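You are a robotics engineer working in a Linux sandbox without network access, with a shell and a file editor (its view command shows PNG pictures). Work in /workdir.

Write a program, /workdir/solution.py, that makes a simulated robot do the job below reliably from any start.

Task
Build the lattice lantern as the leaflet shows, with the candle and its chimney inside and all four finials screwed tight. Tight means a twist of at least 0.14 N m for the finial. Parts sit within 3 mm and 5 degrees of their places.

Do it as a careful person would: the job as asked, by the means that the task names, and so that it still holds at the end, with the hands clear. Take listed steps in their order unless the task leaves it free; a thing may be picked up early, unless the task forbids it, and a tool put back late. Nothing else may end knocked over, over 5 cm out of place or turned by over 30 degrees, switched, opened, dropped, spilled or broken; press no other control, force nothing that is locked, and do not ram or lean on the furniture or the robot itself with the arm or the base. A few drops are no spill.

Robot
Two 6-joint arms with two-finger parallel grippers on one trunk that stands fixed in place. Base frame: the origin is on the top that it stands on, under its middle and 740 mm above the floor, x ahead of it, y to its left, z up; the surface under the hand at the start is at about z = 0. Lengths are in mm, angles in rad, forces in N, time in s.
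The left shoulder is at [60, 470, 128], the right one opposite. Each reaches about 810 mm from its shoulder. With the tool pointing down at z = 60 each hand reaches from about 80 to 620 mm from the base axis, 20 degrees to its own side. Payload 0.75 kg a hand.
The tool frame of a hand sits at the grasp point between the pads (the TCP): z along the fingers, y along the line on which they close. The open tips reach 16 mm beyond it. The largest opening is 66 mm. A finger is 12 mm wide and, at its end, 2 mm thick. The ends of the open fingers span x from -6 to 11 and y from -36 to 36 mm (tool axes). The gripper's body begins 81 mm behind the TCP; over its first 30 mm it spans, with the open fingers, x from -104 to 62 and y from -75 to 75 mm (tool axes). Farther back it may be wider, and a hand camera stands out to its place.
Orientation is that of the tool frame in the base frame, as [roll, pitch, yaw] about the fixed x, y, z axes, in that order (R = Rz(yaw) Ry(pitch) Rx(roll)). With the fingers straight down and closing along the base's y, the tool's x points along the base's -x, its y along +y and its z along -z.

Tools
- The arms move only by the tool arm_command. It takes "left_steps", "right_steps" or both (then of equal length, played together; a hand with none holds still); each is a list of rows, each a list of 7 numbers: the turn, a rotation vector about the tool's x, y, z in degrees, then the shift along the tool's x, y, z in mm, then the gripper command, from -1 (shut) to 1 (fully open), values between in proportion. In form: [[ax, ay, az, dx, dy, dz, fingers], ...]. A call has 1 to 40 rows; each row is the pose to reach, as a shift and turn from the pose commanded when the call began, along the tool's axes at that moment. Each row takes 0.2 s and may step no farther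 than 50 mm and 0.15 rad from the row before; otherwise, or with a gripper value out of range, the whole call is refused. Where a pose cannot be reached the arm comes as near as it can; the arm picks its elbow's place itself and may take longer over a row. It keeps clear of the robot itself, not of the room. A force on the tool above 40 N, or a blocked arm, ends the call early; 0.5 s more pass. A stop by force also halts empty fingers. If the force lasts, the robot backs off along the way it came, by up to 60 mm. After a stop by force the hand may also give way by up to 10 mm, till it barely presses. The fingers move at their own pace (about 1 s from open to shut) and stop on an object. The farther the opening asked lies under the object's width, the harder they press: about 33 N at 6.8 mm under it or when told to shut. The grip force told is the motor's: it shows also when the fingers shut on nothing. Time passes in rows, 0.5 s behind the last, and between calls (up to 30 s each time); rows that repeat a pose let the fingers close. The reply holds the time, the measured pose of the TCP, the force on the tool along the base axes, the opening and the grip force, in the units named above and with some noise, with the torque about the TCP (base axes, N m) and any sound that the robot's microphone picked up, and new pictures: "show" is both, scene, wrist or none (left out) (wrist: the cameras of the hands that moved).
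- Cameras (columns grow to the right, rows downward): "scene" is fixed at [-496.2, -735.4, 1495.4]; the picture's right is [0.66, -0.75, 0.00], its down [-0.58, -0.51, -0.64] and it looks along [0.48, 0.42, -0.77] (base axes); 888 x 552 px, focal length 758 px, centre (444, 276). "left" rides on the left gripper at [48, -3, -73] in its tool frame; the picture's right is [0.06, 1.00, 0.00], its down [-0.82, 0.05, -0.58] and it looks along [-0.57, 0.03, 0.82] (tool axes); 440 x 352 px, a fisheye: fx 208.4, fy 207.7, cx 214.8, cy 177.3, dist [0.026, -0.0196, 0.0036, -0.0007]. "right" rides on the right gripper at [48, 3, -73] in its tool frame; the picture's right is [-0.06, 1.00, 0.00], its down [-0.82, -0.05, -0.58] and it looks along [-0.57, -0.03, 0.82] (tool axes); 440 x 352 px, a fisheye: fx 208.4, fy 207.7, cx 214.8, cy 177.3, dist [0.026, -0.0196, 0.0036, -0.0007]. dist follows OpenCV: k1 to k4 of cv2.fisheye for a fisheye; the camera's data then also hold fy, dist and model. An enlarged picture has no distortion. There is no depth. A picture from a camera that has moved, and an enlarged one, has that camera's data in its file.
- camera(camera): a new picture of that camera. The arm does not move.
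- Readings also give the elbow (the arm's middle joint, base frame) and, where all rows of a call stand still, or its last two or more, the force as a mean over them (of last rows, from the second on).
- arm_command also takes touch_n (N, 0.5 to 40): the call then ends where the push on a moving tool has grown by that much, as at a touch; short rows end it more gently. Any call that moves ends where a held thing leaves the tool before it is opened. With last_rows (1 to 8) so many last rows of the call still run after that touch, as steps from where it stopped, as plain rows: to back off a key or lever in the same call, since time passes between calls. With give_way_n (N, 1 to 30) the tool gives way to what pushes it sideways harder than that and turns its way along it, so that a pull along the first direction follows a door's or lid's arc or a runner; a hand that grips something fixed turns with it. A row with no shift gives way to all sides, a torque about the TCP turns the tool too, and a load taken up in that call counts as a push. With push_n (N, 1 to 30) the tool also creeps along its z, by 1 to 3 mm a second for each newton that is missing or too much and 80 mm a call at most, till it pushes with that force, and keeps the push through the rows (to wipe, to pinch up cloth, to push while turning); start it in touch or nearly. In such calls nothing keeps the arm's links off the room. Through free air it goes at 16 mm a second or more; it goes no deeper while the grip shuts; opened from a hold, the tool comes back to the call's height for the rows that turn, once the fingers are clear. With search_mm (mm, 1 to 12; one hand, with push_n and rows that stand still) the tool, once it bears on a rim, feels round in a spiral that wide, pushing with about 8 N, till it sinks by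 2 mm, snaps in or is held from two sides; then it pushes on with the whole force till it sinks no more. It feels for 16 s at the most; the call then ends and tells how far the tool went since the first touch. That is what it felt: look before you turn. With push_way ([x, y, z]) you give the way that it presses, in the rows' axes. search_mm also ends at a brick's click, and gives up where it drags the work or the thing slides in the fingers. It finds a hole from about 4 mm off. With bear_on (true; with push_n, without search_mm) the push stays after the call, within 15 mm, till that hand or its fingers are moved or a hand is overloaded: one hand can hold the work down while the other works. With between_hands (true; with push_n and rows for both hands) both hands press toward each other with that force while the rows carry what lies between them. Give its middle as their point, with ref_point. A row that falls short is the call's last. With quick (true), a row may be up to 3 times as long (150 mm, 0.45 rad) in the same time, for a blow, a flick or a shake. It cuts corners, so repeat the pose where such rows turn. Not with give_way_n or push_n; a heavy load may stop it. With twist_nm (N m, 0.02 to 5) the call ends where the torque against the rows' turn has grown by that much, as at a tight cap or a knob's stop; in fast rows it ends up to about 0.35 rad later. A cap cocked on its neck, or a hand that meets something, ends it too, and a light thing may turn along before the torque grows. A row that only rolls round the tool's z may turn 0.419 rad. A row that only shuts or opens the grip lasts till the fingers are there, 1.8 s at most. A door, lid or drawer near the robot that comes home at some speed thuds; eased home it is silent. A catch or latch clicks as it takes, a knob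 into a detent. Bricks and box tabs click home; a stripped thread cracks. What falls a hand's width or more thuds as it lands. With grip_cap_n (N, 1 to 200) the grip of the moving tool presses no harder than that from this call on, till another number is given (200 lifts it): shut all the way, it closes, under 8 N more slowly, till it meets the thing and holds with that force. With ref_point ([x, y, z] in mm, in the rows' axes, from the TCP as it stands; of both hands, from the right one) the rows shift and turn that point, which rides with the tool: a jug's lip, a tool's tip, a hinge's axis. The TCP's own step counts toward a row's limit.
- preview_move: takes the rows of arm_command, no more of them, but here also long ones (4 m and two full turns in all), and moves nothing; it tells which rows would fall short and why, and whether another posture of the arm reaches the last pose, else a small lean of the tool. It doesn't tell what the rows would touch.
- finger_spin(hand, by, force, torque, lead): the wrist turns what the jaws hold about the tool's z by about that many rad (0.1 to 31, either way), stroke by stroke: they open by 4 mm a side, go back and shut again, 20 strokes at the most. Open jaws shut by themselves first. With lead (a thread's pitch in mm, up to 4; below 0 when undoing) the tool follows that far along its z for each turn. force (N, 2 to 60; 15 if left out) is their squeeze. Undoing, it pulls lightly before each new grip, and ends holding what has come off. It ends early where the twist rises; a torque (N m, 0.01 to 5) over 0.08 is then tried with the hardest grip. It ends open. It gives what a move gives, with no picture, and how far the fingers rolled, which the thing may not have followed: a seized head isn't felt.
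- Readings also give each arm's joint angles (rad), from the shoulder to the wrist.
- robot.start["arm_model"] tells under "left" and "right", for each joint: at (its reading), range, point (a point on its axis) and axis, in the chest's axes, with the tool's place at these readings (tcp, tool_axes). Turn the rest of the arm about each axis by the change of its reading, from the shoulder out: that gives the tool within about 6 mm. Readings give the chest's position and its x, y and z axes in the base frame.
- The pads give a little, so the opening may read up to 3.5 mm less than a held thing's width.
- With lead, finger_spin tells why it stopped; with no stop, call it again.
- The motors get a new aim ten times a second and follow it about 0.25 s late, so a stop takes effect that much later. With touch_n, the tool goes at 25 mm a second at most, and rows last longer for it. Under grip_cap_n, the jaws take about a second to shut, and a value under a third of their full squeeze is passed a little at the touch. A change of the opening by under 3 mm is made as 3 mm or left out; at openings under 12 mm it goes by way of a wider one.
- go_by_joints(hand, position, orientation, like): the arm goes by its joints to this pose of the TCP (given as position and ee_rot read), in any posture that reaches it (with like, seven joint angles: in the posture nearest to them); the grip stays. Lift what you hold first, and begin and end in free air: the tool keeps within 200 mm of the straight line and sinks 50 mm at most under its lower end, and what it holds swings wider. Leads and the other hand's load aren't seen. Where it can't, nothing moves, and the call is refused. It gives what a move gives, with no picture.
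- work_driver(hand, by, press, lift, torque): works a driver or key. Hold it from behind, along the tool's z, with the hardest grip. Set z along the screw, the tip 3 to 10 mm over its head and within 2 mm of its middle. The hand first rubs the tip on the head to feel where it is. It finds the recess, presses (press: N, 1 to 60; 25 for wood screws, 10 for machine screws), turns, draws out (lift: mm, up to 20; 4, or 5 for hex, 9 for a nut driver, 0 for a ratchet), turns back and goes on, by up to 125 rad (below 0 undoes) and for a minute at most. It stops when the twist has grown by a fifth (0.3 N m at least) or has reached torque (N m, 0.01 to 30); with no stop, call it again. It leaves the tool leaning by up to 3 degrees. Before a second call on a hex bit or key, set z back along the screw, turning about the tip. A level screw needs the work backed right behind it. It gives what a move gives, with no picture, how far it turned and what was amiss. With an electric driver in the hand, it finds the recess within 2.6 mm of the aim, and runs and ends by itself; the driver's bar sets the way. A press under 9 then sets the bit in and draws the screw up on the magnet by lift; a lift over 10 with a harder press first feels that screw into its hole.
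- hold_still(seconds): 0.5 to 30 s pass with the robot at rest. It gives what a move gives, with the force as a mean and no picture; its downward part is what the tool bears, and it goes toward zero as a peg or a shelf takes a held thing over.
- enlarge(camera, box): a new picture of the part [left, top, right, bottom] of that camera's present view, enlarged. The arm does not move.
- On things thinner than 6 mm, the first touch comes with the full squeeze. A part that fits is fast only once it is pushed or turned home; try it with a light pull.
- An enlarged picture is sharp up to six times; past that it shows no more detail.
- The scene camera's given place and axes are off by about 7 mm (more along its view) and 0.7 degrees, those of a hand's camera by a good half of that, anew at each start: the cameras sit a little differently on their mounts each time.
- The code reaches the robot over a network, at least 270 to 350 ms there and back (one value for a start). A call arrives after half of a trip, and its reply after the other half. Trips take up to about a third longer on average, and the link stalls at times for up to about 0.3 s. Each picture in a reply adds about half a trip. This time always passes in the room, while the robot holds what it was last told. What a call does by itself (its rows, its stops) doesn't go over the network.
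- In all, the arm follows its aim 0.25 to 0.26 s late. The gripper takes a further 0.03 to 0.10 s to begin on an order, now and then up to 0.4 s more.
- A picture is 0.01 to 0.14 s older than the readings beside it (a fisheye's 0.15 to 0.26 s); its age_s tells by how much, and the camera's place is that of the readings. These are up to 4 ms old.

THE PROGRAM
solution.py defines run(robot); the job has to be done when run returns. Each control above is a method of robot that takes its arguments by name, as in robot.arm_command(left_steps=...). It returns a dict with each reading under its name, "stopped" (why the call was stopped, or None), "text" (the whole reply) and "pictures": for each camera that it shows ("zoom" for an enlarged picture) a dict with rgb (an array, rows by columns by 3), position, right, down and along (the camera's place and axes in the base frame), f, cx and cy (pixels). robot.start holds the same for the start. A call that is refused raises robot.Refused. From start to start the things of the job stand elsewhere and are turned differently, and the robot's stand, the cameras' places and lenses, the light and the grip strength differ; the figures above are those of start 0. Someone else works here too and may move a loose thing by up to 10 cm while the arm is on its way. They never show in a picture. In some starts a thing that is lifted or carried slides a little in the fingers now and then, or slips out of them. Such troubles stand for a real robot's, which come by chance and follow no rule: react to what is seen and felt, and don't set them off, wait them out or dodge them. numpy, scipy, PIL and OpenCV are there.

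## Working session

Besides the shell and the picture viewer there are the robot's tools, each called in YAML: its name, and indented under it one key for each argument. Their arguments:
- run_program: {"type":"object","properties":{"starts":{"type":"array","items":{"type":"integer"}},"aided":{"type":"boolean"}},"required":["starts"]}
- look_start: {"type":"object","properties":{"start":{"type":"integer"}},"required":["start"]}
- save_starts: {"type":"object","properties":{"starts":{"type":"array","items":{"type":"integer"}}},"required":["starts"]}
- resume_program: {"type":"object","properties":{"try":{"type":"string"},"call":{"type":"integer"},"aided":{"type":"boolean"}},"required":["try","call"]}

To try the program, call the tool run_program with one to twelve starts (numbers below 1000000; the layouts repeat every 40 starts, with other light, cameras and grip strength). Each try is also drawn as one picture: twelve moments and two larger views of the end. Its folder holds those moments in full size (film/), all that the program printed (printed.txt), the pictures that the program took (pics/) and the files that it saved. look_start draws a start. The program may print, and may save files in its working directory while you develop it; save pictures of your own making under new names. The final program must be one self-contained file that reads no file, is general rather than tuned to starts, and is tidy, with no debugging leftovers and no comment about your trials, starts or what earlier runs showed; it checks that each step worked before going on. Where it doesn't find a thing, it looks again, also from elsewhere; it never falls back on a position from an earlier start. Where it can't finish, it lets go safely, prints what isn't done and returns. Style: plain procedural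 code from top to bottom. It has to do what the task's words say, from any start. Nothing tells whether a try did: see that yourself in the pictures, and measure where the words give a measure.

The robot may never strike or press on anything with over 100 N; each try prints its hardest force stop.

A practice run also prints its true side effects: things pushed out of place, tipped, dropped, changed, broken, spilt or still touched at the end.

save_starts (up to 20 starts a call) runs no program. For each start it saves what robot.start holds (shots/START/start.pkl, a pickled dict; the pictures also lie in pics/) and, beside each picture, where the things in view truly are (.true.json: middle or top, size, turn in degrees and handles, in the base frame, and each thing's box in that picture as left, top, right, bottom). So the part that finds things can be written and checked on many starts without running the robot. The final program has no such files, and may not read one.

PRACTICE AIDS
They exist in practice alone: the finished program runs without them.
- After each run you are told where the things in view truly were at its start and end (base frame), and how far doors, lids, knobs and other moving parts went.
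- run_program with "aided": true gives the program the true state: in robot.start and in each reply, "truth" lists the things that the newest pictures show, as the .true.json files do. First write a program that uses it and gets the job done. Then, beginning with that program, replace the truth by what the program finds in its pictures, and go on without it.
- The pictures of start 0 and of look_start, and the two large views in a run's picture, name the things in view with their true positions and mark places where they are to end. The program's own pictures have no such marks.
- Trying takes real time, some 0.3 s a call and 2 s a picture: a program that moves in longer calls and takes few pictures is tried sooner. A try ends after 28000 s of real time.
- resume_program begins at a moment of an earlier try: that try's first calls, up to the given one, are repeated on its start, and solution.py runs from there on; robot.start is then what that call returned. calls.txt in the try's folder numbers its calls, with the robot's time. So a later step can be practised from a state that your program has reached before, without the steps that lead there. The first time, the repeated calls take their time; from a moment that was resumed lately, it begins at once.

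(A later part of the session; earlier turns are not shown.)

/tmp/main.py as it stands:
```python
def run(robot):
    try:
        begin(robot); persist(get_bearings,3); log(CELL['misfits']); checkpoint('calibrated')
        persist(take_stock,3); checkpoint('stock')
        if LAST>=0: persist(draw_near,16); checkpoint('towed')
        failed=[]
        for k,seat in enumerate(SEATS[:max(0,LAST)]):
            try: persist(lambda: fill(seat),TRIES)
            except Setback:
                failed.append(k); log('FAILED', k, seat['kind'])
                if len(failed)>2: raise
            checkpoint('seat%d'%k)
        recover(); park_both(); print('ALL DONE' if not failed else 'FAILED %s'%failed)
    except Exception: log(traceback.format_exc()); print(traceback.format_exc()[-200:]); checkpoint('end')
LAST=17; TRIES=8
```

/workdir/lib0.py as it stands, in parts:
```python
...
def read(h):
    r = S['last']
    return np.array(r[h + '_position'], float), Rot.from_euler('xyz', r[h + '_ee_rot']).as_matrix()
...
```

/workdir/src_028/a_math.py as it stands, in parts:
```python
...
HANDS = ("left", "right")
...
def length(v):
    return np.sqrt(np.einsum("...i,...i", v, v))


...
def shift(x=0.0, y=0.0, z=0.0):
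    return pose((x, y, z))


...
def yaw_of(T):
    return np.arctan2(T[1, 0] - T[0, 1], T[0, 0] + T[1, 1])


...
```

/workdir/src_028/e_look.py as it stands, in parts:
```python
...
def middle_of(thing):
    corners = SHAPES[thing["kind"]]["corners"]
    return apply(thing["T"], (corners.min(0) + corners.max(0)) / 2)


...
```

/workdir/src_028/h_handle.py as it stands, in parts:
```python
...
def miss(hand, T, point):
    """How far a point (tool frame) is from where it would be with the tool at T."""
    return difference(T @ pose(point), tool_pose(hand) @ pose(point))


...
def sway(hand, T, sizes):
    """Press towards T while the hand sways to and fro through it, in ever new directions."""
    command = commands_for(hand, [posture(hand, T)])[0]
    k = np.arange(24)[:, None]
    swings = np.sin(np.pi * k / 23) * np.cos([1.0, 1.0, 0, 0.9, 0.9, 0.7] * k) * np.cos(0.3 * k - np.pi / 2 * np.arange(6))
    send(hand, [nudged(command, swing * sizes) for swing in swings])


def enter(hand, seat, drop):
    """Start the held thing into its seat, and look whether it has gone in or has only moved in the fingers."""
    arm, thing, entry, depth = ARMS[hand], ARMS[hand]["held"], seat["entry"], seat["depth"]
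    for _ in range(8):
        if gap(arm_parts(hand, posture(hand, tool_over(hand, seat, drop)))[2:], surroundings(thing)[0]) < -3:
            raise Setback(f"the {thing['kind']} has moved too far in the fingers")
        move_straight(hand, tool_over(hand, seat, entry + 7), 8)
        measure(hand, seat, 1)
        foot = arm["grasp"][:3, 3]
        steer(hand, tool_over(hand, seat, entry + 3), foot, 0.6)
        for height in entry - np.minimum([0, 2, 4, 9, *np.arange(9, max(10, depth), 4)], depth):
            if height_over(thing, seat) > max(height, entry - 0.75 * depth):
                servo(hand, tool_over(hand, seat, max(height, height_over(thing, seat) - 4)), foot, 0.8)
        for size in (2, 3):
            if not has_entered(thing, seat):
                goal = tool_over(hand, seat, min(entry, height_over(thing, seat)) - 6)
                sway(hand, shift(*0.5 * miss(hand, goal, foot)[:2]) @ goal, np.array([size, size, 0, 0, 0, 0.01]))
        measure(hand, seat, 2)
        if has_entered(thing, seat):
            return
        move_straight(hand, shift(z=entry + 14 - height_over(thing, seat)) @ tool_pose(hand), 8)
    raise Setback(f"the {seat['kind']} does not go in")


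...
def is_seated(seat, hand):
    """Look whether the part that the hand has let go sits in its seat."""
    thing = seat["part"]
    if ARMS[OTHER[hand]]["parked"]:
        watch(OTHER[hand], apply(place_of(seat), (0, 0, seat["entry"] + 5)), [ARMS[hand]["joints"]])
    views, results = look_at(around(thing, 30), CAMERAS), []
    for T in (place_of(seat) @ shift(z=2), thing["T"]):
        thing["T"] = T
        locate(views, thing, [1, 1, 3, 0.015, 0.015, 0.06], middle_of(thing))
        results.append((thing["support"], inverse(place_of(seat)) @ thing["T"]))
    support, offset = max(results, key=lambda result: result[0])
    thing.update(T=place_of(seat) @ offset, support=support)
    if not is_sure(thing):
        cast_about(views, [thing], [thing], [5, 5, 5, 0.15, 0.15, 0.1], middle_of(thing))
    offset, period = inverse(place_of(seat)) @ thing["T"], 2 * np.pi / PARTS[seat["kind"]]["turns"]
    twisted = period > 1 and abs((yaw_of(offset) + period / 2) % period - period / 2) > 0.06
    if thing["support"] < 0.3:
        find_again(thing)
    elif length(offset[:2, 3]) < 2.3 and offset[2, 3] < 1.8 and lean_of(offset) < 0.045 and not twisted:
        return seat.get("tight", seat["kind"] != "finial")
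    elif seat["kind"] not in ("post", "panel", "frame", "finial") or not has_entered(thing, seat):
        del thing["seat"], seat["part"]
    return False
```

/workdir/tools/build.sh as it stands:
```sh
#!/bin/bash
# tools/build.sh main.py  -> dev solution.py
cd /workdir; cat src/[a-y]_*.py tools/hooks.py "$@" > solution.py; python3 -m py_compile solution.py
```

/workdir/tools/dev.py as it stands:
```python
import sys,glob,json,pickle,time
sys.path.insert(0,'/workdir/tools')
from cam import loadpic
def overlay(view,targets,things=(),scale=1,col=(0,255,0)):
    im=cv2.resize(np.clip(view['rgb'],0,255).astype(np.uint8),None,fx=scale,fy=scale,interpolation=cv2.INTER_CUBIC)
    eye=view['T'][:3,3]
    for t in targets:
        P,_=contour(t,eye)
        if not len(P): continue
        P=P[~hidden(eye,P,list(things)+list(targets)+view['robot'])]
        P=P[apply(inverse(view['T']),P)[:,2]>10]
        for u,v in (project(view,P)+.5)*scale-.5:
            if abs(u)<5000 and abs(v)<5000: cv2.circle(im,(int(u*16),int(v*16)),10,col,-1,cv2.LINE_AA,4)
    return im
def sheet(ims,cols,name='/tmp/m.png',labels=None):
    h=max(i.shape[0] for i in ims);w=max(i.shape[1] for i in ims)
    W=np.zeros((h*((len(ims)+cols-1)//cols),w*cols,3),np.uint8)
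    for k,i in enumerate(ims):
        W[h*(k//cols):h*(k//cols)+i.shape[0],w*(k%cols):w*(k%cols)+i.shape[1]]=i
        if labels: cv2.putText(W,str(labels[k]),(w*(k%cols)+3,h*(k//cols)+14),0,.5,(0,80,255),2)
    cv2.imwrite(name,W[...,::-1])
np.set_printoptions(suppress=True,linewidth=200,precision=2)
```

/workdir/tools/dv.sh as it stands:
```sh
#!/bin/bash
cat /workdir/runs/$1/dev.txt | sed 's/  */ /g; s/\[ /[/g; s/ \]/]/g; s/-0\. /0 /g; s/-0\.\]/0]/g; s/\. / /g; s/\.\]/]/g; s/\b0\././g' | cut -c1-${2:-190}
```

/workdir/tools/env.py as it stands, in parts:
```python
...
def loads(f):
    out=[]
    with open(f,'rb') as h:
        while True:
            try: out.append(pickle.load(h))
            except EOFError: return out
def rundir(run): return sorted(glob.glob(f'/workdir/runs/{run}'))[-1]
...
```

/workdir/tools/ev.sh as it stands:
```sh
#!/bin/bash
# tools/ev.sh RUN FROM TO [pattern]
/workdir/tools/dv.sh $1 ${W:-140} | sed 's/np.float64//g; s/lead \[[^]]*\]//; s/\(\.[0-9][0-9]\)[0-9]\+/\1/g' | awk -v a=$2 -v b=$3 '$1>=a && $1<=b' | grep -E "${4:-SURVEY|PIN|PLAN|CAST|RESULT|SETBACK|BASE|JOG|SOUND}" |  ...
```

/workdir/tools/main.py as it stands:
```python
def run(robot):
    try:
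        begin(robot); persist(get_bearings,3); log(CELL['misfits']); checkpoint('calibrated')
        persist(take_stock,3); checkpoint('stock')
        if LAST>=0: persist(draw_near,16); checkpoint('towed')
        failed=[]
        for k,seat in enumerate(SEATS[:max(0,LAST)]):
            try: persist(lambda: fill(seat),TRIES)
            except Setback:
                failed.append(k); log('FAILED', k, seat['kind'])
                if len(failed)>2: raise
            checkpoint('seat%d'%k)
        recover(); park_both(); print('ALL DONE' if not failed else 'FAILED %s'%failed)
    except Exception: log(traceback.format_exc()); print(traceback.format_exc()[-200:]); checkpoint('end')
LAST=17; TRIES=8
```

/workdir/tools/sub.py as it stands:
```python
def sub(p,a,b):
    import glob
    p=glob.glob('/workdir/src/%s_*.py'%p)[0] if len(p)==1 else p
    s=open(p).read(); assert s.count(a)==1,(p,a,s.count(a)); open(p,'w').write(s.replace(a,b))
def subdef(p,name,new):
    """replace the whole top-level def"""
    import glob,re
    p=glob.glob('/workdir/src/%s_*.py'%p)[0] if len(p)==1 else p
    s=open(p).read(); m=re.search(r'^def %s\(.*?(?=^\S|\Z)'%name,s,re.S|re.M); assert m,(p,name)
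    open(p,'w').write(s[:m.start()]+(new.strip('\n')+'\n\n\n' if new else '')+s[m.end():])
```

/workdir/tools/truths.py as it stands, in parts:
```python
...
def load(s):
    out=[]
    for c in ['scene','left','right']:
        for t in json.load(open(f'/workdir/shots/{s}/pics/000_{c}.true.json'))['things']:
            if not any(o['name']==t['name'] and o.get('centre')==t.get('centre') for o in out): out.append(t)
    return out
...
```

View /workdir/runs/028_start44/film.png

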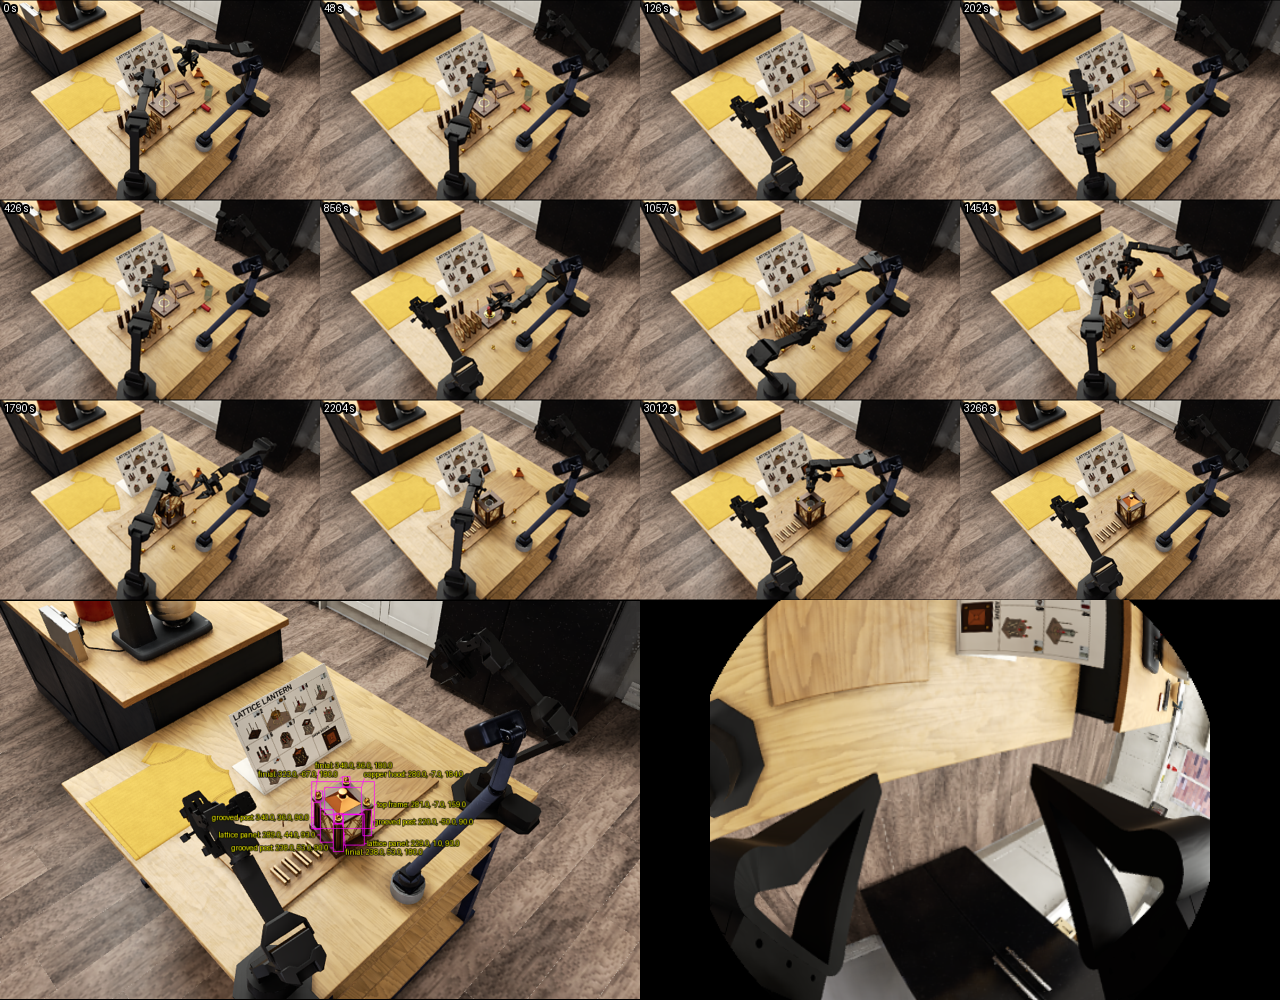

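```bash
cd /workdir && tools/ev.sh 028_start44 330 530 "PLAN|SETBACK|RESULT|fit chimney|sway|CAST|PIN" | cut -c1-150
```

```text
331 fit chimney .48 base .65 | l329 .59 r330 .58 s331 .60 | [-.1 .1 1.1 0 2.3 0] [.1 0 0 0 0 0]
336 fit chimney .44 base .64 | l334 .61 r335 .55 s336 .58 | [-.2 -.2 .1 1.4 -1.8 0] [0 0 0 0 0 0]
347 sway -> [-.2 -1.7 -4.8 -.9 .1 .4] z 49.9  Fz 8
348 sway -> [-1.2 -1.1 -5.8 -.5 .4 -.2] z 49.7  Fz 16
351 fit chimney .43 base .65 | l349 .59 r350 .56 s351 .59 | [.4 .1 .1 -.9 .5 0] [0 0 0 0 0 0]
356 fit chimney .44 base .65 | l354 .63 r355 .55 s356 .58 | [-.2 0 .7 1 -1.7 0] [0 0 0 0 0 0]
365 sway -> [-1.4 -1.9 -5.3 -.8 .4 .4] z 49.9  Fz 11
366 sway -> [-1.4 -1.2 -5.8 -.5 .3 -.2] z 49.7  Fz 14
369 fit chimney .48 base .66 | l367 .61 r368 .56 s369 .61 | [-.2 .1 .7 1.7 .6 0] [0 0 0 0 0 0]
374 fit chimney .46 base .66 | l372 .62 r373 .56 s374 .60 | [0 -.1 .6 .3 -.4 0] [0 .1 0 0 0 0]
384 sway -> [-1.1 -1.4 -6 -.6 .4 -.2] z 50.3  Fz 11
385 sway -> [-1.6 -1.2 -5.4 -.7 .2 0] z 49.8  Fz 12
388 fit chimney .48 base .66 | l386 .59 r387 .59 s388 .61 | [.1 .1 .4 -1.5 2.4 -.1] [0 .1 0 0 0 0]
393 fit chimney .44 base .65 | l391 .60 r392 .56 s393 .59 | [.1 -.2 -.1 1.5 -1.9 .1] [0 .1 0 0 0 0]
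404 sway -> [.6 -.3 -4.7 -.6 -.1 .3] z 49.0  Fz 16
405 sway -> [-.6 -1.4 -6.1 -.6 .2 -.1] z 49.1  Fz 10
408 fit chimney .43 base .65 | l406 .52 r407 .49 s408 .50 | [-.4 .2 1 1.7 1.2 0] [0 0 0 0 0 0]
413 fit chimney .41 base .65 | l411 .59 r412 .56 s413 .59 | [.1 -.1 .3 .7 -.6 .1] [0 .1 0 0 0 0]
421 sway -> [1.4 -4.6 -5 -.9 .2 -.3] z 48.0  Fz 12
422 sway -> [.9 -3.5 -5.4 -.6 .4 -.1] z 47.4  Fz 13
425 fit chimney .43 base .66 | l423 .60 r424 .56 s425 .59 | [.1 0 2 -2.5 -.1 -.1] [0 0 0 0 0 0]
430 fit chimney .39 base .66 | l428 .60 r429 .55 s430 .60 | [-.1 0 -.2 1.5 -1.3 .1] [0 0 0 0 0 0]
441 sway -> [-1.2 -2.8 -5.6 -1.1 .5 0] z 49.4  Fz 8
442 sway -> [.7 -3.1 -5.1 -.5 .2 -.5] z 48.6  Fz 13
445 fit chimney .43 base .67 | l443 .60 r444 .58 s445 .61 | [0 .2 1.5 -1.4 -1.3 0] [0 0 0 0 0 0]
450 fit chimney .39 base .67 | l448 .61 r449 .56 s450 .60 | [-.1 0 0 .6 -.6 0] [.1 0 0 0 0 0]
461 sway -> [-1.3 -4.3 -5.8 -1.3 .3 0] z 49.8  Fz 11
462 sway -> [-1.4 -1.3 -4.9 -.7 .4 .3] z 48.7  Fz 11
465 fit chimney .45 base .67 | l463 .61 r464 .58 s465 .62 | [.4 .3 2.1 0 .5 0] [0 0 0 0 0 0]
466 SETBACK the chimney does not go in
479 PIN chimney [212 -291 63] by [-3 1 -2] lean 0 sc .27 s .51
479 PLAN chimney right tilt 20 w 52 drop 0 merit -2 [212 -291 11] lean 0 seat
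484 fit chimney .48 | r483 .52 s484 .38 | [-.2 .1 .2 0 .1 0] [.1 -.1 0 0 0 0]
495 fit chimney .45 base .67 | l493 .56 r494 .60 s495 .62 | [-.5 -.4 1.2 .1 -.2 0] [0 0 0 0 0 0]
499 fit chimney .46 base .67 | l497 .57 r498 .57 s499 .62 | [0 -.1 -.5 0 0 0] [0 0 0 0 0 0]
509 fit chimney .47 base .68 | l507 .58 r508 .59 s509 .64 | [.1 .1 0 .1 0 0] [0 0 0 0 0 0]
516 fit chimney .45 base .69 | l514 .57 r515 .61 s516 .64 | [1.1 -.2 -2.8 -.3 .2 0] [-.1 0 0 0 0 0]
516 fit chimney .45 base .69 | l514 .57 r515 .62 s516 .65 | [.3 .3 .3 -.2 .2 0] [0 -.1 0 0 0 0]
516 RESULT chimney True [.8 .3 -.8 -.3 -.2 0] .45
516 PLAN post left tilt 45 w 22 drop 10 merit -16 [429 277 12] lean 0 seat
```

```bash
cd /workdir && tools/ev.sh 028_start44 1340 1420 "." | cut -c1-150 | tail -62
```

```text
1340 servo [.7 2 1.5] z 9.7
1341 servo [.7 1.7 1.6] z 9.6
1342 servo [-.1 0 .7] z 10.4
1343 fingers right [0 33] 19.6 30.8 z 19.8
1344 move_ -> [-.4 -.2 -2.4 -.5 -.1 .2] z 59.3  Fz -8
1346 move_ -> [-1.5 -1.2 1.1 -.4 .2 .1] z 36.8  Fz 3
1347 servo [-1.1 .2 .1] z 35.8
1348 servo [-.1 .6 .6] z 35.4
1349 move_ -> [.6 .9 -.3 0 0 .2] z 16.2  Fz 7
1350 servo [.6 .8 -.3] z 24.1
1352 fingers right [29] 29.6 .1 z 29.7
1353 move_ -> [-1.8 -.8 -.9 -.2 .4 -.1] z 69.5  Fz -8
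1355 PIN finial [388 -286 27] by [6 4 -4] lean 1 sc .51 s .58
1355 PLAN finial right tilt 0 w 21 drop 0 merit -19 [388 -286 12] lean 1 seat
1359 fit finial .62 | r1358 .61 s1359 .62 | [.7 -.1 -.1 0 .2 0] [-.3 0 -.1 0 0 0]
1360 move_ -> [.6 0 .1 .1 .1 .2] z 38.4  Fz 5
1361 move_ -> [.3 -.7 .5 0 .2 .2] z 21.0  Fz 5
1362 servo [.3 -.7 -.4] z 20.9
1363 servo [1.8 1.1 1.7] z 18.8
1364 servo [1.6 1.5 1.7] z 18.8
1365 fingers right [0 33] 19.4 31.0 z 28.9
1366 move_ -> [-1.8 -.7 -1.9 .1 .2 0] z 58.4  Fz -7
1371 fit finial .65 base .55 | l1369 .58 r1370 .61 s1371 .54 | [.4 -.6 1.4 1.6 -.7 -.1] [0 .1 0 0 0 .1]
1372 move_ -> [-.4 .6 2.6 .1 0 -.1] z 178.4  Fz -9
1375 fit finial .60 base .55 | l1373 .56 r1374 .61 s1375 .54 | [.2 .3 .1 0 0 0] [0 0 0 0 0 0]
1376 servo [-1.1 -.9 -1.6] z 178.6
1377 servo [-.3 -1.7 -.7] z 177.7
1378 servo [-.1 -1 .4] z 176.6
1379 servo [-.1 -.9 .4] z 176.6
1380 servo [.1 -.5 .4] z 176.6
1381 servo [.6 .5 -1] z 175.0
1382 servo [.6 .6 -2.6] z 174.6
1383 servo [.5 .5 -3.9] z 174.5
1384 servo [.6 .9 -1.1] z 171.6
1385 servo [.5 .9 -2] z 171.5
1388 fit finial .24 base .54 | l1386 .41 r1387 .57 s1388 .52 | [.8 1.9 1.6 -2.1 1.5 0] [.1 0 0 0 0 .1]
1388 CAST finial .24 -> .47 [-.2 -.2 .9 20.6 -16.6 -.9]
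1389 move_ -> [-1.4 -1.6 12.6 .8 -.5 .1] z 175.4  Fz -8
1389 SETBACK the right hand does not reach that far
1392 move_ -> [-1.1 .8 1 0 0 .1] z 32.5  Fz 5
1393 servo [-1.1 .8 .1] z 31.4
1394 servo [-1.2 .7 .2] z 31.3
1395 servo [.1 1.7 1.5] z 30.0
1396 move_ -> [.7 -.2 -3.1 0 -.1 0] z 14.7  Fz 11
1397 servo [.8 -.2 -2.3] z 19.9
1399 fingers right [29] 29.4 .1 z 27.8
1400 move_ -> [-1.8 .9 -1.3 -.4 .1 0] z 66.5  Fz -8
1402 PIN finial [386 -287 28] by [-2 -1 -1] lean 1 sc .51 s .50
1402 PLAN finial right tilt 0 w 21 drop 0 merit -19 [386 -287 13] lean 1 seat
1407 fit finial .58 | r1406 .56 s1407 .60 | [.6 -1.2 -.4 0 .1 0] [-.3 .2 0 0 0 0]
1408 move_ -> [.7 -.1 .1 -.2 .3 -.2] z 39.6  Fz 5
1409 move_ -> [-1.3 -.4 -.5 -.1 0 .1] z 23.2  Fz 5
1410 servo [.5 .4 0] z 21.7
1411 servo [.2 .2 0] z 21.7
1412 fingers right [0 33] 19.4 30.2 z 30.9
1413 move_ -> [.1 -1.7 -3 -.2 .1 -.4] z 60.6  Fz -9
1419 fit finial .64 base .60 | l1417 .60 r1418 .60 s1419 .60 | [.6 .2 -.1 .1 .2 0] [-.1 0 0 0 0 0]
1420 move_ -> [1.8 -.2 -.3 -.2 -.3 -.2] z 181.3  Fz 6
```

```bash
cd /workdir && tools/ev.sh 028_start44 200 332 "PLAN|RESULT|fit chimney|fit candle" | cut -c1-150; cat tools/show.py; python3 tools/show.py 028_start44 336 351
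```

```text
228 PLAN cup right tilt -10 w 60 drop 0 merit -12 [311 -380 12] lean 0 seat
258 RESULT cup True [.1 .2 -.1 -.1 .1 0] .70
258 PLAN candle right tilt 70 w 32 drop 0 merit -18 [197 -218 16] lean 90 seat
262 fit candle .71 | r261 .72 s262 .63 | [-.3 0 -1 0 2 .2] [-.3 -.1 .1 0 0 0]
276 fit candle .61 base .70 | l274 .64 r275 .66 s276 .66 | [.5 .9 -.2 -.7 2.1 0] [0 0 0 0 0 0]
280 fit candle .60 base .71 | l278 .63 r279 .66 s280 .70 | [-.3 .2 -.2 -.1 0 0] [.1 -.1 0 0 0 0]
292 fit candle .70 base .71 | l290 .65 r291 .67 s292 .71 | [.1 .2 -.5 0 .1 0] [.1 0 0 0 0 0]
299 fit candle .68 base .71 | l297 .67 r298 .66 s299 .67 | [.1 .9 -3.2 -.2 -.1 0] [0 0 0 0 0 0]
299 fit candle .68 base .71 | l297 .67 r298 .66 s299 .67 | [0 -.1 .2 -.2 -.3 0] [0 .1 0 0 0 0]
299 RESULT candle True [.1 -.6 -1.2 .1 .1 .2] .68
299 PLAN chimney right tilt 20 w 52 drop 0 merit -2 [215 -293 11] lean 0 seat
304 fit chimney .47 | r303 .51 s304 .38 | [.1 -.2 0 .1 0 0] [0 -.1 0 0 0 0]
314 fit chimney .48 base .64 | l312 .62 r313 .56 s314 .60 | [-.7 .1 1.1 -.4 -.1 0] [0 0 0 0 0 0]
318 fit chimney .47 base .65 | l316 .61 r317 .56 s318 .60 | [-.2 -.1 -.3 0 -.1 0] [0 0 0 0 0 0]
331 fit chimney .48 base .65 | l329 .59 r330 .58 s331 .60 | [-.1 .1 1.1 0 2.3 0] [.1 0 0 0 0 0]
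# tools/show.py RUN call [call..]  -> overlays of the fits made at those calls
exec(open('/workdir/tools/env.py').read())
run=sys.argv[1]; F=loads(rundir(run)+'/fits.pkl'); ims=[]; L=[]
for c in sys.argv[2:]:
    f=[f for f in F if f['call']==int(c)][-1]
    for v in f['views'][:4]:
        V=reload_view(run,v); sc=520/V['rgb'].shape[0]; im=overlay(V,f['targets'] if not os.environ.get('RAW') else [],f['things'],sc)
        w=im.shape[1]; im=im[:,max(0,w//2-260):w//2+260]; ims.append(im); L.append('%s %s'%(v['camera'],v['call']))
sheet(ims,3 if len(ims)!=4 else 2,labels=L)
```

View /tmp/m.png

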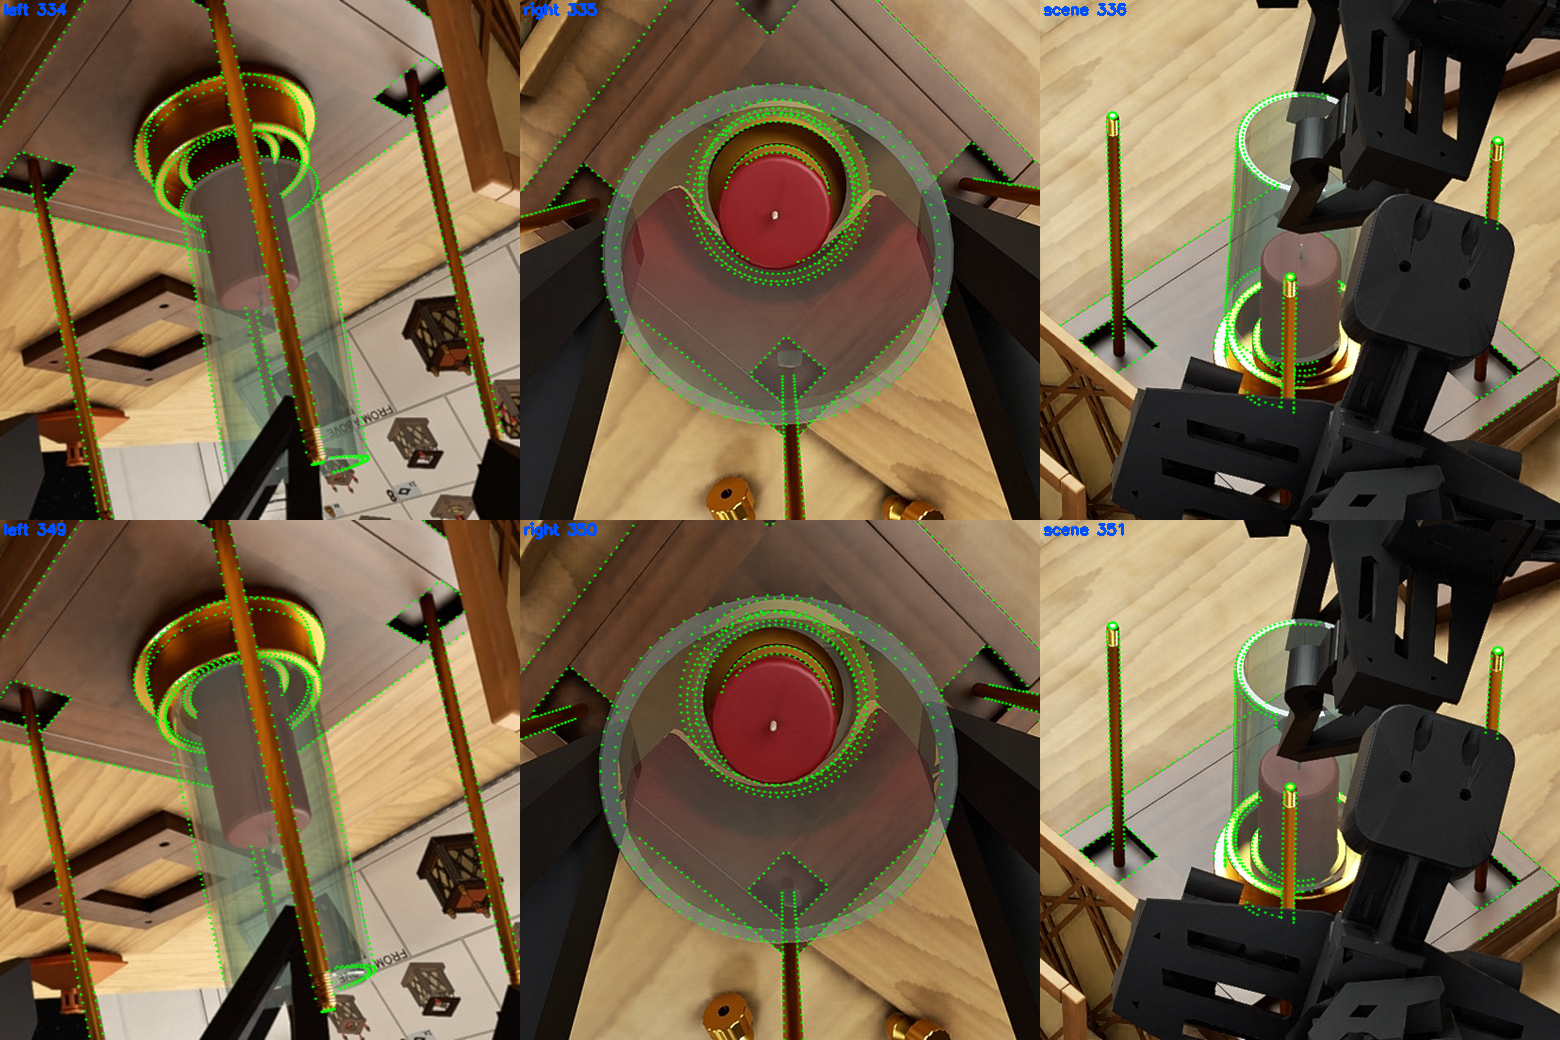

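```bash
cd /workdir && cat > tools/stats.py <<'E'
import sys,glob,re,collections,pickle,numpy as np
exec(open('/workdir/tools/env.py').read())
A=collections.defaultdict(list); R=collections.defaultdict(list)
for d in sorted(glob.glob('/workdir/runs/%s_*'%sys.argv[1])):
    kind=None;n=0;jogs=0;tw=[];st=0;sts=[];casts=[]
    for l in open(d+'/dev.txt'):
        w=l.split()
        if len(w)<2: continue
        if w[1]=='PLAN' or w[1]=='RESULT':
            if kind: A[kind].append((n-2)//2)
            kind=w[2] if w[1]=='PLAN' and w[-1]=='seat' else None; n=0
        if w[1]=='RESULT' and w[3]=='True': R[w[2]].append([float(x) for x in re.findall(r'-?\d+\.\d*',l.split('True')[1])])
        if w[1]=='fit' and w[2]==kind and not (kind=='finial' and st): n+=1
        if w[1]=='JOG': jogs+=1
        if w[1]=='CAST' and int(w[0])>100: casts.append(w[2][:4]+w[5][1:])
        if w[1]=='twist':
            st+=1
            if w[2]=='True': tw.append(w[4][1:]); sts.append(st); A['finial'].append((n-2)//2); kind=None; st=0
    rd=loads(d+'/reads.pkl'); F=max((max(length(np.array(r[h+'_ft_force'],float)) for h in HANDS),r['call']) for r in rd)
    print(d[-11:],'jogs',jogs,'tw',*tw,sts,'maxF %.0f@%d'%F,*casts)
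for k in A: print(k,sorted(collections.Counter(A[k]).items()))
for k in R: a=np.array(R[k]); print(k,'max xy %.1f z %.1f..%.1f lean %.1f sup %.2f'%(length(a[:,:2]).max(),a[:,2].min(),a[:,2].max(),length(a[:,3:5]).max(),a[:,6].min()))
E
python3 tools/stats.py 028
```

```text
028_start44 jogs 0 tw .25 .26 .26 .27 [8, 8, 8, 8] maxF 30@179 fini.47
028_start46 jogs 3 tw .26 .25 .28 .26 [8, 8, 8, 8] maxF 32@1385
028_start47 jogs 0 tw .31 .27 .29 .27 [8, 8, 8, 8] maxF 29@1090
028_start50 jogs 1 tw .35 .26 .25 .25 [8, 8, 8, 8] maxF 33@1273 fini.55
028_start52 jogs 1 tw .33 .28 .27 .28 [8, 8, 8, 8] maxF 32@498
028_start53 jogs 0 tw .28 .26 .27 .30 [8, 8, 8, 8] maxF 29@1138
028_start55 jogs 0 tw .25 .26 .24 .28 [8, 8, 8, 8] maxF 33@1362
028_start56 jogs 1 tw .30 .26 .26 .28 [8, 8, 8, 8] maxF 32@912
028_start57 jogs 1 tw .27 .33 .27 .28 [8, 8, 8, 8] maxF 28@1270
028_start58 jogs 2 tw .27 .32 .27 .25 [8, 8, 8, 8] maxF 30@1167
028_start59 jogs 3 tw .30 .31 .28 .26 [8, 8, 8, 8] maxF 30@812
028_start61 jogs 3 tw .27 .30 .32 .30 [8, 8, 8, 8] maxF 32@1263
cup [(2, 12)]
candle [(2, 11), (3, 1)]
chimney [(-1, 1), (2, 8), (4, 2), (5, 1), (6, 1), (7, 1), (8, 1)]
post [(2, 41), (3, 7)]
panel [(0, 12), (2, 40), (3, 7), (4, 1)]
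frame [(2, 12)]
finial [(-1, 1), (1, 49)]
hood [(-1, 1), (2, 12)]
cup max xy 0.7 z -0.1..0.3 lean 0.6 sup 0.63
candle max xy 0.8 z -1.2..-0.4 lean 0.4 sup 0.61
chimney max xy 2.1 z -0.8..0.2 lean 1.5 sup 0.45
post max xy 1.4 z -0.6..0.2 lean 0.4 sup 0.53
panel max xy 2.3 z -0.6..0.2 lean 1.2 sup 0.49
frame max xy 1.0 z -0.1..0.4 lean 0.1 sup 0.67
finial max xy 0.6 z -0.6..0.3 lean 0.6 sup 0.53
hood max xy 0.7 z -0.0..0.5 lean 0.2 sup 0.68
```

```bash
cd /workdir && for s in 44 46 47 50 52 53 55 56 57 58 59 61; do echo == $s; tools/ev.sh 028_start$s 0 9999 "PLAN chimney|RESULT chimney|RESULT [a-z]* False" | grep -v "post False"| cut -c1-110; done
```

```text
== 44
299 PLAN chimney right tilt 20 w 52 drop 0 merit -2 [215 -293 11] lean 0 seat
479 PLAN chimney right tilt 20 w 52 drop 0 merit -2 [212 -291 11] lean 0 seat
516 RESULT chimney True [.8 .3 -.8 -.3 -.2 0] .45
== 46
300 PLAN chimney right tilt 20 w 52 drop 0 merit -2 [185 -342 11] lean 0 seat
391 RESULT chimney False [-2 -1.3 .1 -.7 .5 0] .50
391 PLAN chimney right tilt 20 w 52 drop 0 merit -4 [286 6 38] lean 0 seat
431 RESULT chimney True [.7 -.2 -.4 .6 -.3 0] .55
== 47
248 PLAN chimney right tilt 20 w 52 drop 0 merit -2 [178 -345 11] lean 0 seat
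286 RESULT chimney True [-.5 -1 -.1 -.3 0 .1] .50
593 RESULT panel False [1.7 .8 2.1 .3 0 -.3] .64
== 50
313 PLAN chimney right tilt 20 w 52 drop 0 merit -1 [322 -291 11] lean 0 seat
349 RESULT chimney True [-.1 0 -.2 .1 -.2 0] .49
== 52
237 PLAN chimney right tilt 20 w 52 drop 0 merit -1 [180 -306 11] lean 0 seat
277 RESULT chimney True [1.3 -.8 -.5 0 -.1 0] .53
570 RESULT panel False [-2.3 .3 -.1 .1 0 .3] .63
587 RESULT panel False [1.2 2 0 .8 -.3 0] .57
642 RESULT panel False [.3 3.4 -.1 1.5 .1 0] .63
659 RESULT panel False [0 2.7 0 1.4 .2 .2] .62
== 53
266 PLAN chimney right tilt 20 w 52 drop 0 merit -2 [235 -361 12] lean 0 seat
306 RESULT chimney True [.1 -2.1 .1 -.8 .1 0] .52
== 55
252 PLAN chimney right tilt 20 w 52 drop 0 merit -1 [342 -306 12] lean 0 seat
363 RESULT chimney True [-.3 -.2 .2 .1 -.2 0] .47
643 RESULT panel False [-2.3 0 .1 -.1 -.1 .1] .63
760 RESULT panel False [.2 4.1 .1 1.7 0 -.1] .63
777 RESULT panel False [-.1 2.4 -.2 1.2 .1 .1] .55
== 56
234 PLAN chimney right tilt 20 w 52 drop 0 merit -2 [167 -344 10] lean 0 seat
310 RESULT chimney True [.2 .5 -.8 -.1 .1 0] .51
717 RESULT panel False [-.1 2.4 -.1 1.5 0 -.1] .59
== 57
254 PLAN chimney right tilt 20 w 52 drop 0 merit -2 [236 -271 11] lean 0 seat
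290 RESULT chimney True [-.2 .5 -.6 0 -.2 -.2] .50
625 RESULT panel False [2.3 -.8 -.1 -.2 -.1 -.3] .64
== 58
271 PLAN chimney right tilt 20 w 52 drop 0 merit -2 [220 -290 11] lean 0 seat
304 PLAN chimney right tilt 20 w 52 drop 0 merit -2 [243 -259 11] lean 1 seat
340 RESULT chimney True [.1 -.5 -.3 -.2 0 0] .48
650 RESULT panel False [-2.7 .1 -.2 0 -.1 .4] .58
== 59
283 PLAN chimney right tilt 20 w 52 drop 0 merit -2 [224 -347 12] lean 0 seat
419 RESULT chimney True [-.1 .4 -.3 0 -.3 0] .50
847 RESULT panel False [-2.4 -.3 -.1 -.2 -.2 .2] .71
== 61
237 PLAN chimney right tilt 20 w 52 drop 0 merit -1 [201 -314 11] lean 0 seat
311 RESULT chimney True [-.3 -1.9 -.2 -1.4 .4 0] .52
```

```bash
cd /workdir && cat > /tmp/ch.py <<'E'
exec(open('/workdir/tools/env.py').read())
import re
for s in sys.argv[2:]:
    run='%s_start%s'%(sys.argv[1],s); F=loads(rundir(run)+'/fits.pkl'); lines=open(rundir(run)+'/dev.txt').read().split('\n'); print('==',s)
    fs=[f for f in F if f['targets'][0]['kind']=='chimney' and len(f['targets'])>2]
    for a,b in zip(fs,fs[1:]):
        sv=[[float(x) for x in re.findall(r'-?\d+\.\d*',l)] for l in lines if ' servo' in l and a['call']<int(l.split()[0])<b['call']]
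        if not sv: continue
        off=lambda f:(f['targets'][0]['T']-f['targets'][2]['T'])[:3,3].round(1)
        sw=sum(' sway' in l and a['call']<int(l.split()[0])<b['call'] for l in lines)
        print(a['call'],' '.join('(%.1f %.1f|%.0f)'%(v[0],v[1],v[3]) for v in sv if v[3]<55)[:150],'sw',sw,'->',off(b))
E
python3 /tmp/ch.py 028 59 55 61 47 50 52
```

```text
== 59
302 (0.2 1.2|54) (-1.6 -1.0|52) (-1.2 0.1|52) (0.0 0.9|52) (-0.1 -0.5|55) (-0.2 -0.6|55) (2.7 -2.4|53) (-0.3 -4.4|53) (-0.4 -4.4|53) (-0.1 -2.3|52) sw 2 -> [-1.5  0.9 15.7]
322 (0.6 0.1|53) (1.3 1.1|51) (-0.4 -0.8|53) (-0.8 -1.9|53) (-1.3 -2.6|53) (-1.5 -2.7|53) (-1.4 -2.6|52) sw 2 -> [ 1.2  2.8 16.4]
342 (1.0 2.0|54) (1.4 0.6|54) (1.4 -1.0|54) (-0.1 -0.4|54) (-1.0 0.2|53) (-1.2 -0.1|53) (-1.4 -1.5|52) (-1.7 -2.0|52) (-1.7 -2.1|52) sw 2 -> [-0.3  1.  18.1]
362 (-2.0 0.8|55) (-0.5 -0.4|54) (-0.0 0.0|54) (-0.3 -1.0|54) (-1.1 -2.6|52) (-1.0 -2.8|52) (-1.0 -2.8|52) (-1.0 -2.9|52) sw 2 -> [ 1.3  3.2 16.4]
380 (1.4 0.3|54) (0.5 1.5|54) (-0.4 2.5|53) (0.3 1.8|53) (-1.3 -2.1|54) (0.3 -3.1|52) (-0.0 -3.2|52) (0.1 -3.4|52) (-0.3 -3.6|51) sw 2 -> [ 1.2  2.6 16. ]
400 (-0.5 0.9|55) (0.7 -0.1|53) (0.8 -0.3|54) (0.6 -0.6|54) (0.6 -0.5|55) (-0.6 -0.0|54) (0.2 -0.6|50) (-0.4 -0.2|48) (-0.2 0.2|45) sw 0 -> [ 0.1 -0.1 10. ]
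== 55
272 (-0.8 0.3|52) (-1.1 -0.1|52) (-1.6 -0.4|51) (-2.0 -1.1|51) (-1.7 -1.4|51) sw 2 -> [-1.3  2.8 16. ]
288 (0.5 -0.4|55) (-0.1 -0.2|55) (-0.8 0.5|54) (-2.0 -1.7|51) (-2.2 -2.0|51) (-2.1 -1.3|51) (-2.0 -1.3|51) sw 2 -> [ 1.5  3.3 15.9]
307 (-2.0 -1.4|54) (-2.3 -0.2|51) (-2.4 -0.8|51) (-2.5 -0.9|51) (-2.5 -1.2|51) sw 2 -> [-1.9  3.  16. ]
323 (-1.6 0.1|53) (0.4 -0.8|52) (0.1 0.4|54) (0.2 0.1|51) (-0.3 -0.8|50) (-1.0 -1.9|50) (-1.1 -2.3|50) sw 2 -> [ 2.3 -1.6 17.2]
343 (-0.4 2.4|52) (-0.3 0.7|53) (-0.0 -0.1|54) (-0.1 -0.1|54) (-0.5 -0.9|52) (0.4 -0.3|50) (0.2 -0.7|48) (-0.4 -0.8|44) sw 0 -> [0.2 0.3 8.9]
== 61
255 (1.0 1.0|54) (1.1 1.1|52) (-0.8 0.2|53) (0.0 0.4|53) (0.3 -0.2|53) (-0.8 -3.0|53) (-1.5 -3.4|52) (-1.1 -2.0|52) (-1.1 -0.8|51) sw 2 -> [ 0.4  3.6 16.5]
274 (0.3 0.2|54) (-0.7 -1.9|51) (-1.4 -2.2|51) (-1.5 -2.2|51) (-1.0 -2.1|51) sw 2 -> [ 2.   3.1 16.4]
290 (-0.4 0.8|54) (-0.7 0.4|51) (-1.8 -1.6|51) (-0.9 -3.2|50) (-0.9 -3.4|50) sw 1 -> [-0.2 -0.5  4. ]
== 47
266 (2.4 -0.0|55) (1.1 1.0|53) (0.1 -0.5|52) (-1.0 -0.6|52) (-0.9 0.0|51) (0.4 -0.9|50) (0.3 -1.1|48) (1.1 -0.2|44) sw 0 -> [-1.  -0.2  9.7]
== 50
333 (0.4 -0.3|54) (0.4 0.4|51) (-0.2 0.8|50) (-0.4 0.1|48) (-0.5 -0.5|44) sw 0 -> [ 0.1 -0.2  9. ]
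== 52
257 (-0.2 0.8|55) (1.1 0.9|51) (1.8 1.4|53) (0.8 0.0|54) (0.6 -0.1|54) (-0.1 -0.3|51) (-1.1 0.7|49) (-0.7 1.2|46) (0.4 0.2|42) sw 0 -> [-0.6  0.6  7.7]
```

```bash
cd /workdir && grep -l "left the tool" runs/*/dev.txt | while read f; do r=$(echo $f | cut -d/ -f2); for c in $(grep "STOPPED.*left the tool" $f | cut -d' ' -f1); do echo "== $r $c"; tools/ev.sh $r 0 $c "PLAN|fingers|STOPPED" | tail -3 | cut -c1-100; python3 - $r $c <<'E'
import sys,pickle
def loads(p):
    f=open(p,'rb');o=[]
    while 1:
        try:o.append(pickle.load(f))
        except EOFError: return o
R=loads('/workdir/runs/%s/reads.pkl'%sys.argv[1]); c=int(sys.argv[2])
h='right' if 'right' in [r for r in R if r['call']==c][0]['stopped'] else 'left'
print([(r['call'],r[h+'_position'],round(r['clock'],1)) for r in R if c-3<=r['call']<=c])
E
done; done
```

```text
== 020_start3 102
92 PLAN [117.69 -284.5 12.16] [.5 .84 -.2] -13.66 right -70
101 fingers right (0, 25) 19.6 21.8 
102 STOPPED stopped in row 6 (right hand): the held thing left the tool; the commanded pose is now t
[(99, [124.9, -270.1, 20.2], 219.0), (100, [124.5, -270.8, 18.3], 220.0), (101, [124.3, -271.3, 17.8], 222.0), (102, [124.6, -269.7, 62.1], 224.5)]
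== 025_start14 932
918 PLAN finial right tilt 60 drop 0 merit -8 [291 -244 25] lean 102 [361 -220 16]
931 fingers right (0, 25) 19.6 24.2 
932 STOPPED stopped in row 6 (right hand): the held thing left the tool; the commanded pose is now t
[(929, [287.6, -263.4, 28.4], 2115.7), (930, [288.1, -263.0, 28.4], 2116.9), (931, [287.8, -262.6, 28.4], 2118.7), (932, [288.9, -261.7, 61.3], 2121.1)]
== 025_start5 683
674 PLAN finial left tilt 0 drop 0 merit -20 [438 370 0] lean 0 seat
682 fingers left (0, 25) 19.6 21.7 
683 STOPPED stopped in row 6 (left hand): the held thing left the tool; the commanded pose is now th
[(680, [441.0, 365.3, 20.6], 1626.2), (681, [440.5, 365.8, 19.0], 1627.3), (682, [439.6, 366.0, 17.7], 1629.3), (683, [439.9, 365.8, 53.9], 1631.8)]
== 026_start42 819
808 PLAN finial right tilt -95 w 30 drop 0 merit -24 [191 -93 24] lean 100 [263 -160 25]
818 fingers right [0 33] 28.4 32.7 z 30.4
819 STOPPED stopped in row 3 (right hand): the held thing left the tool; the commanded pose is now t
[(816, [174.5, -81.4, 29.3], 1781.1), (817, [174.5, -80.5, 30.5], 1782.2), (818, [174.6, -79.8, 31.5], 1784.0), (819, [174.5, -79.2, 51.7], 1786.0)]
== 026_start45 1587
1542 PLAN panel left tilt -30 w 5 drop 0 merit -29 [291 122 13] lean 3 seat
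1553 fingers left [0 33] 4.1 30.3 z 155.9
1587 STOPPED stopped in row 6 (left hand): the held thing left the tool; the commanded pose is now t
[(1584, [336.7, 107.4, 157.3], 3364.4), (1585, [338.1, 107.5, 157.6], 3365.4), (1586, [338.3, 106.9, 157.9], 3366.6), (1587, [338.6, 106.2, 144.6], 3368.9)]
== 026_start48 944
936 PLAN finial left tilt 0 w 21 drop 0 merit -15 [374 352 11] lean 1 seat
943 fingers left [0 33] 20.8 27.1 z 30.6
944 STOPPED stopped in row 6 (left hand): the held thing left the tool; the commanded pose is now th
[(941, [374.9, 353.0, 48.5], 2038.6), (942, [374.6, 352.8, 32.0], 2040.8), (943, [374.0, 353.1, 31.2], 2042.7), (944, [374.9, 352.1, 67.1], 2045.2)]
== 026_start65 397
386 PLAN post left tilt 30 w 22 drop 0 merit -7 [379 216 11] lean 0 seat
396 fingers left [0 33] 21.0 28.3 z 131.7
397 STOPPED stopped in row 6 (left hand): the held thing left the tool; the commanded pose is now th
[(394, [380.2, 222.8, 130.8], 936.0), (395, [379.4, 222.7, 130.5], 937.0), (396, [379.2, 223.1, 130.3], 938.8), (397, [379.1, 223.5, 164.5], 941.1)]
== 026_start65 789
775 PLAN finial left tilt 0 w 21 drop 0 merit -20 [109 -52 1] lean 1 seat
788 fingers left [0 33] 19.5 27.8 z 19.2
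789 STOPPED stopped in row 6 (left hand): the held thing left the tool; the commanded pose is now th
[(786, [110.5, -52.0, 13.7], 1668.0), (787, [110.4, -52.1, 14.2], 1669.0), (788, [110.1, -52.8, 15.4], 1670.8), (789, [109.0, -53.0, 52.5], 1673.2)]
== 028_start58 282
271 PLAN chimney right tilt 20 w 52 drop 0 merit -2 [220 -290 11] lean 0 seat
280 fingers right [0 22] 51.4 19.4 z 110.7
282 STOPPED stopped in row 5 (right hand): the held thing left the tool; the commanded pose is now t
[(279, [218.1, -280.3, 112.1], 762.3), (280, [217.9, -280.2, 112.1], 764.3), (281, [217.9, -279.1, 157.3], 767.2), (282, [256.4, -217.1, 191.3], 769.9)]
== 028_start61 1100
1090 PLAN finial right tilt 0 w 21 drop 0 merit -15 [380 -265 12] lean 1 seat
1099 fingers right [0 33] 19.4 33.2 z 30.1
1100 STOPPED stopped in row 6 (right hand): the held thing left the tool; the commanded pose is now 
[(1097, [381.5, -268.5, 31.4], 2438.7), (1098, [379.6, -267.3, 30.6], 2439.8), (1099, [379.5, -267.3, 30.6], 2441.5), (1100, [380.5, -267.5, 65.2], 2443.9)]
```

```bash
cd /workdir && python3 - <<'E'
exec(open('tools/sub.py').read())
sub('h','''                sway(hand, shift(*0.5 * miss(hand, goal, foot)[:2]) @ goal, np.array([size, size, 0, 0, 0, 0.01]))''',
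'''                twist = 0.09 if seat["kind"] == "chimney" else 0.01
                sway(hand, shift(*0.5 * miss(hand, goal, foot)[:2]) @ goal, np.array([size, size, 0, 0, 0, twist]))''')
sub('h','''    twisted = period > 1 and abs((yaw_of(offset) + period / 2) % period - period / 2) > 0.06
''','''    twisted = period > 1 and abs((yaw_of(offset) + period / 2) % period - period / 2) > 0.06
    aside = length(middle_of(dict(thing, T=offset))[:2])
''')
sub('h','''    elif length(offset[:2, 3]) < 2.3 and offset''','''    elif aside < 2.7 and offset''')
E
tools/build.sh
```

```text
(no output)
```

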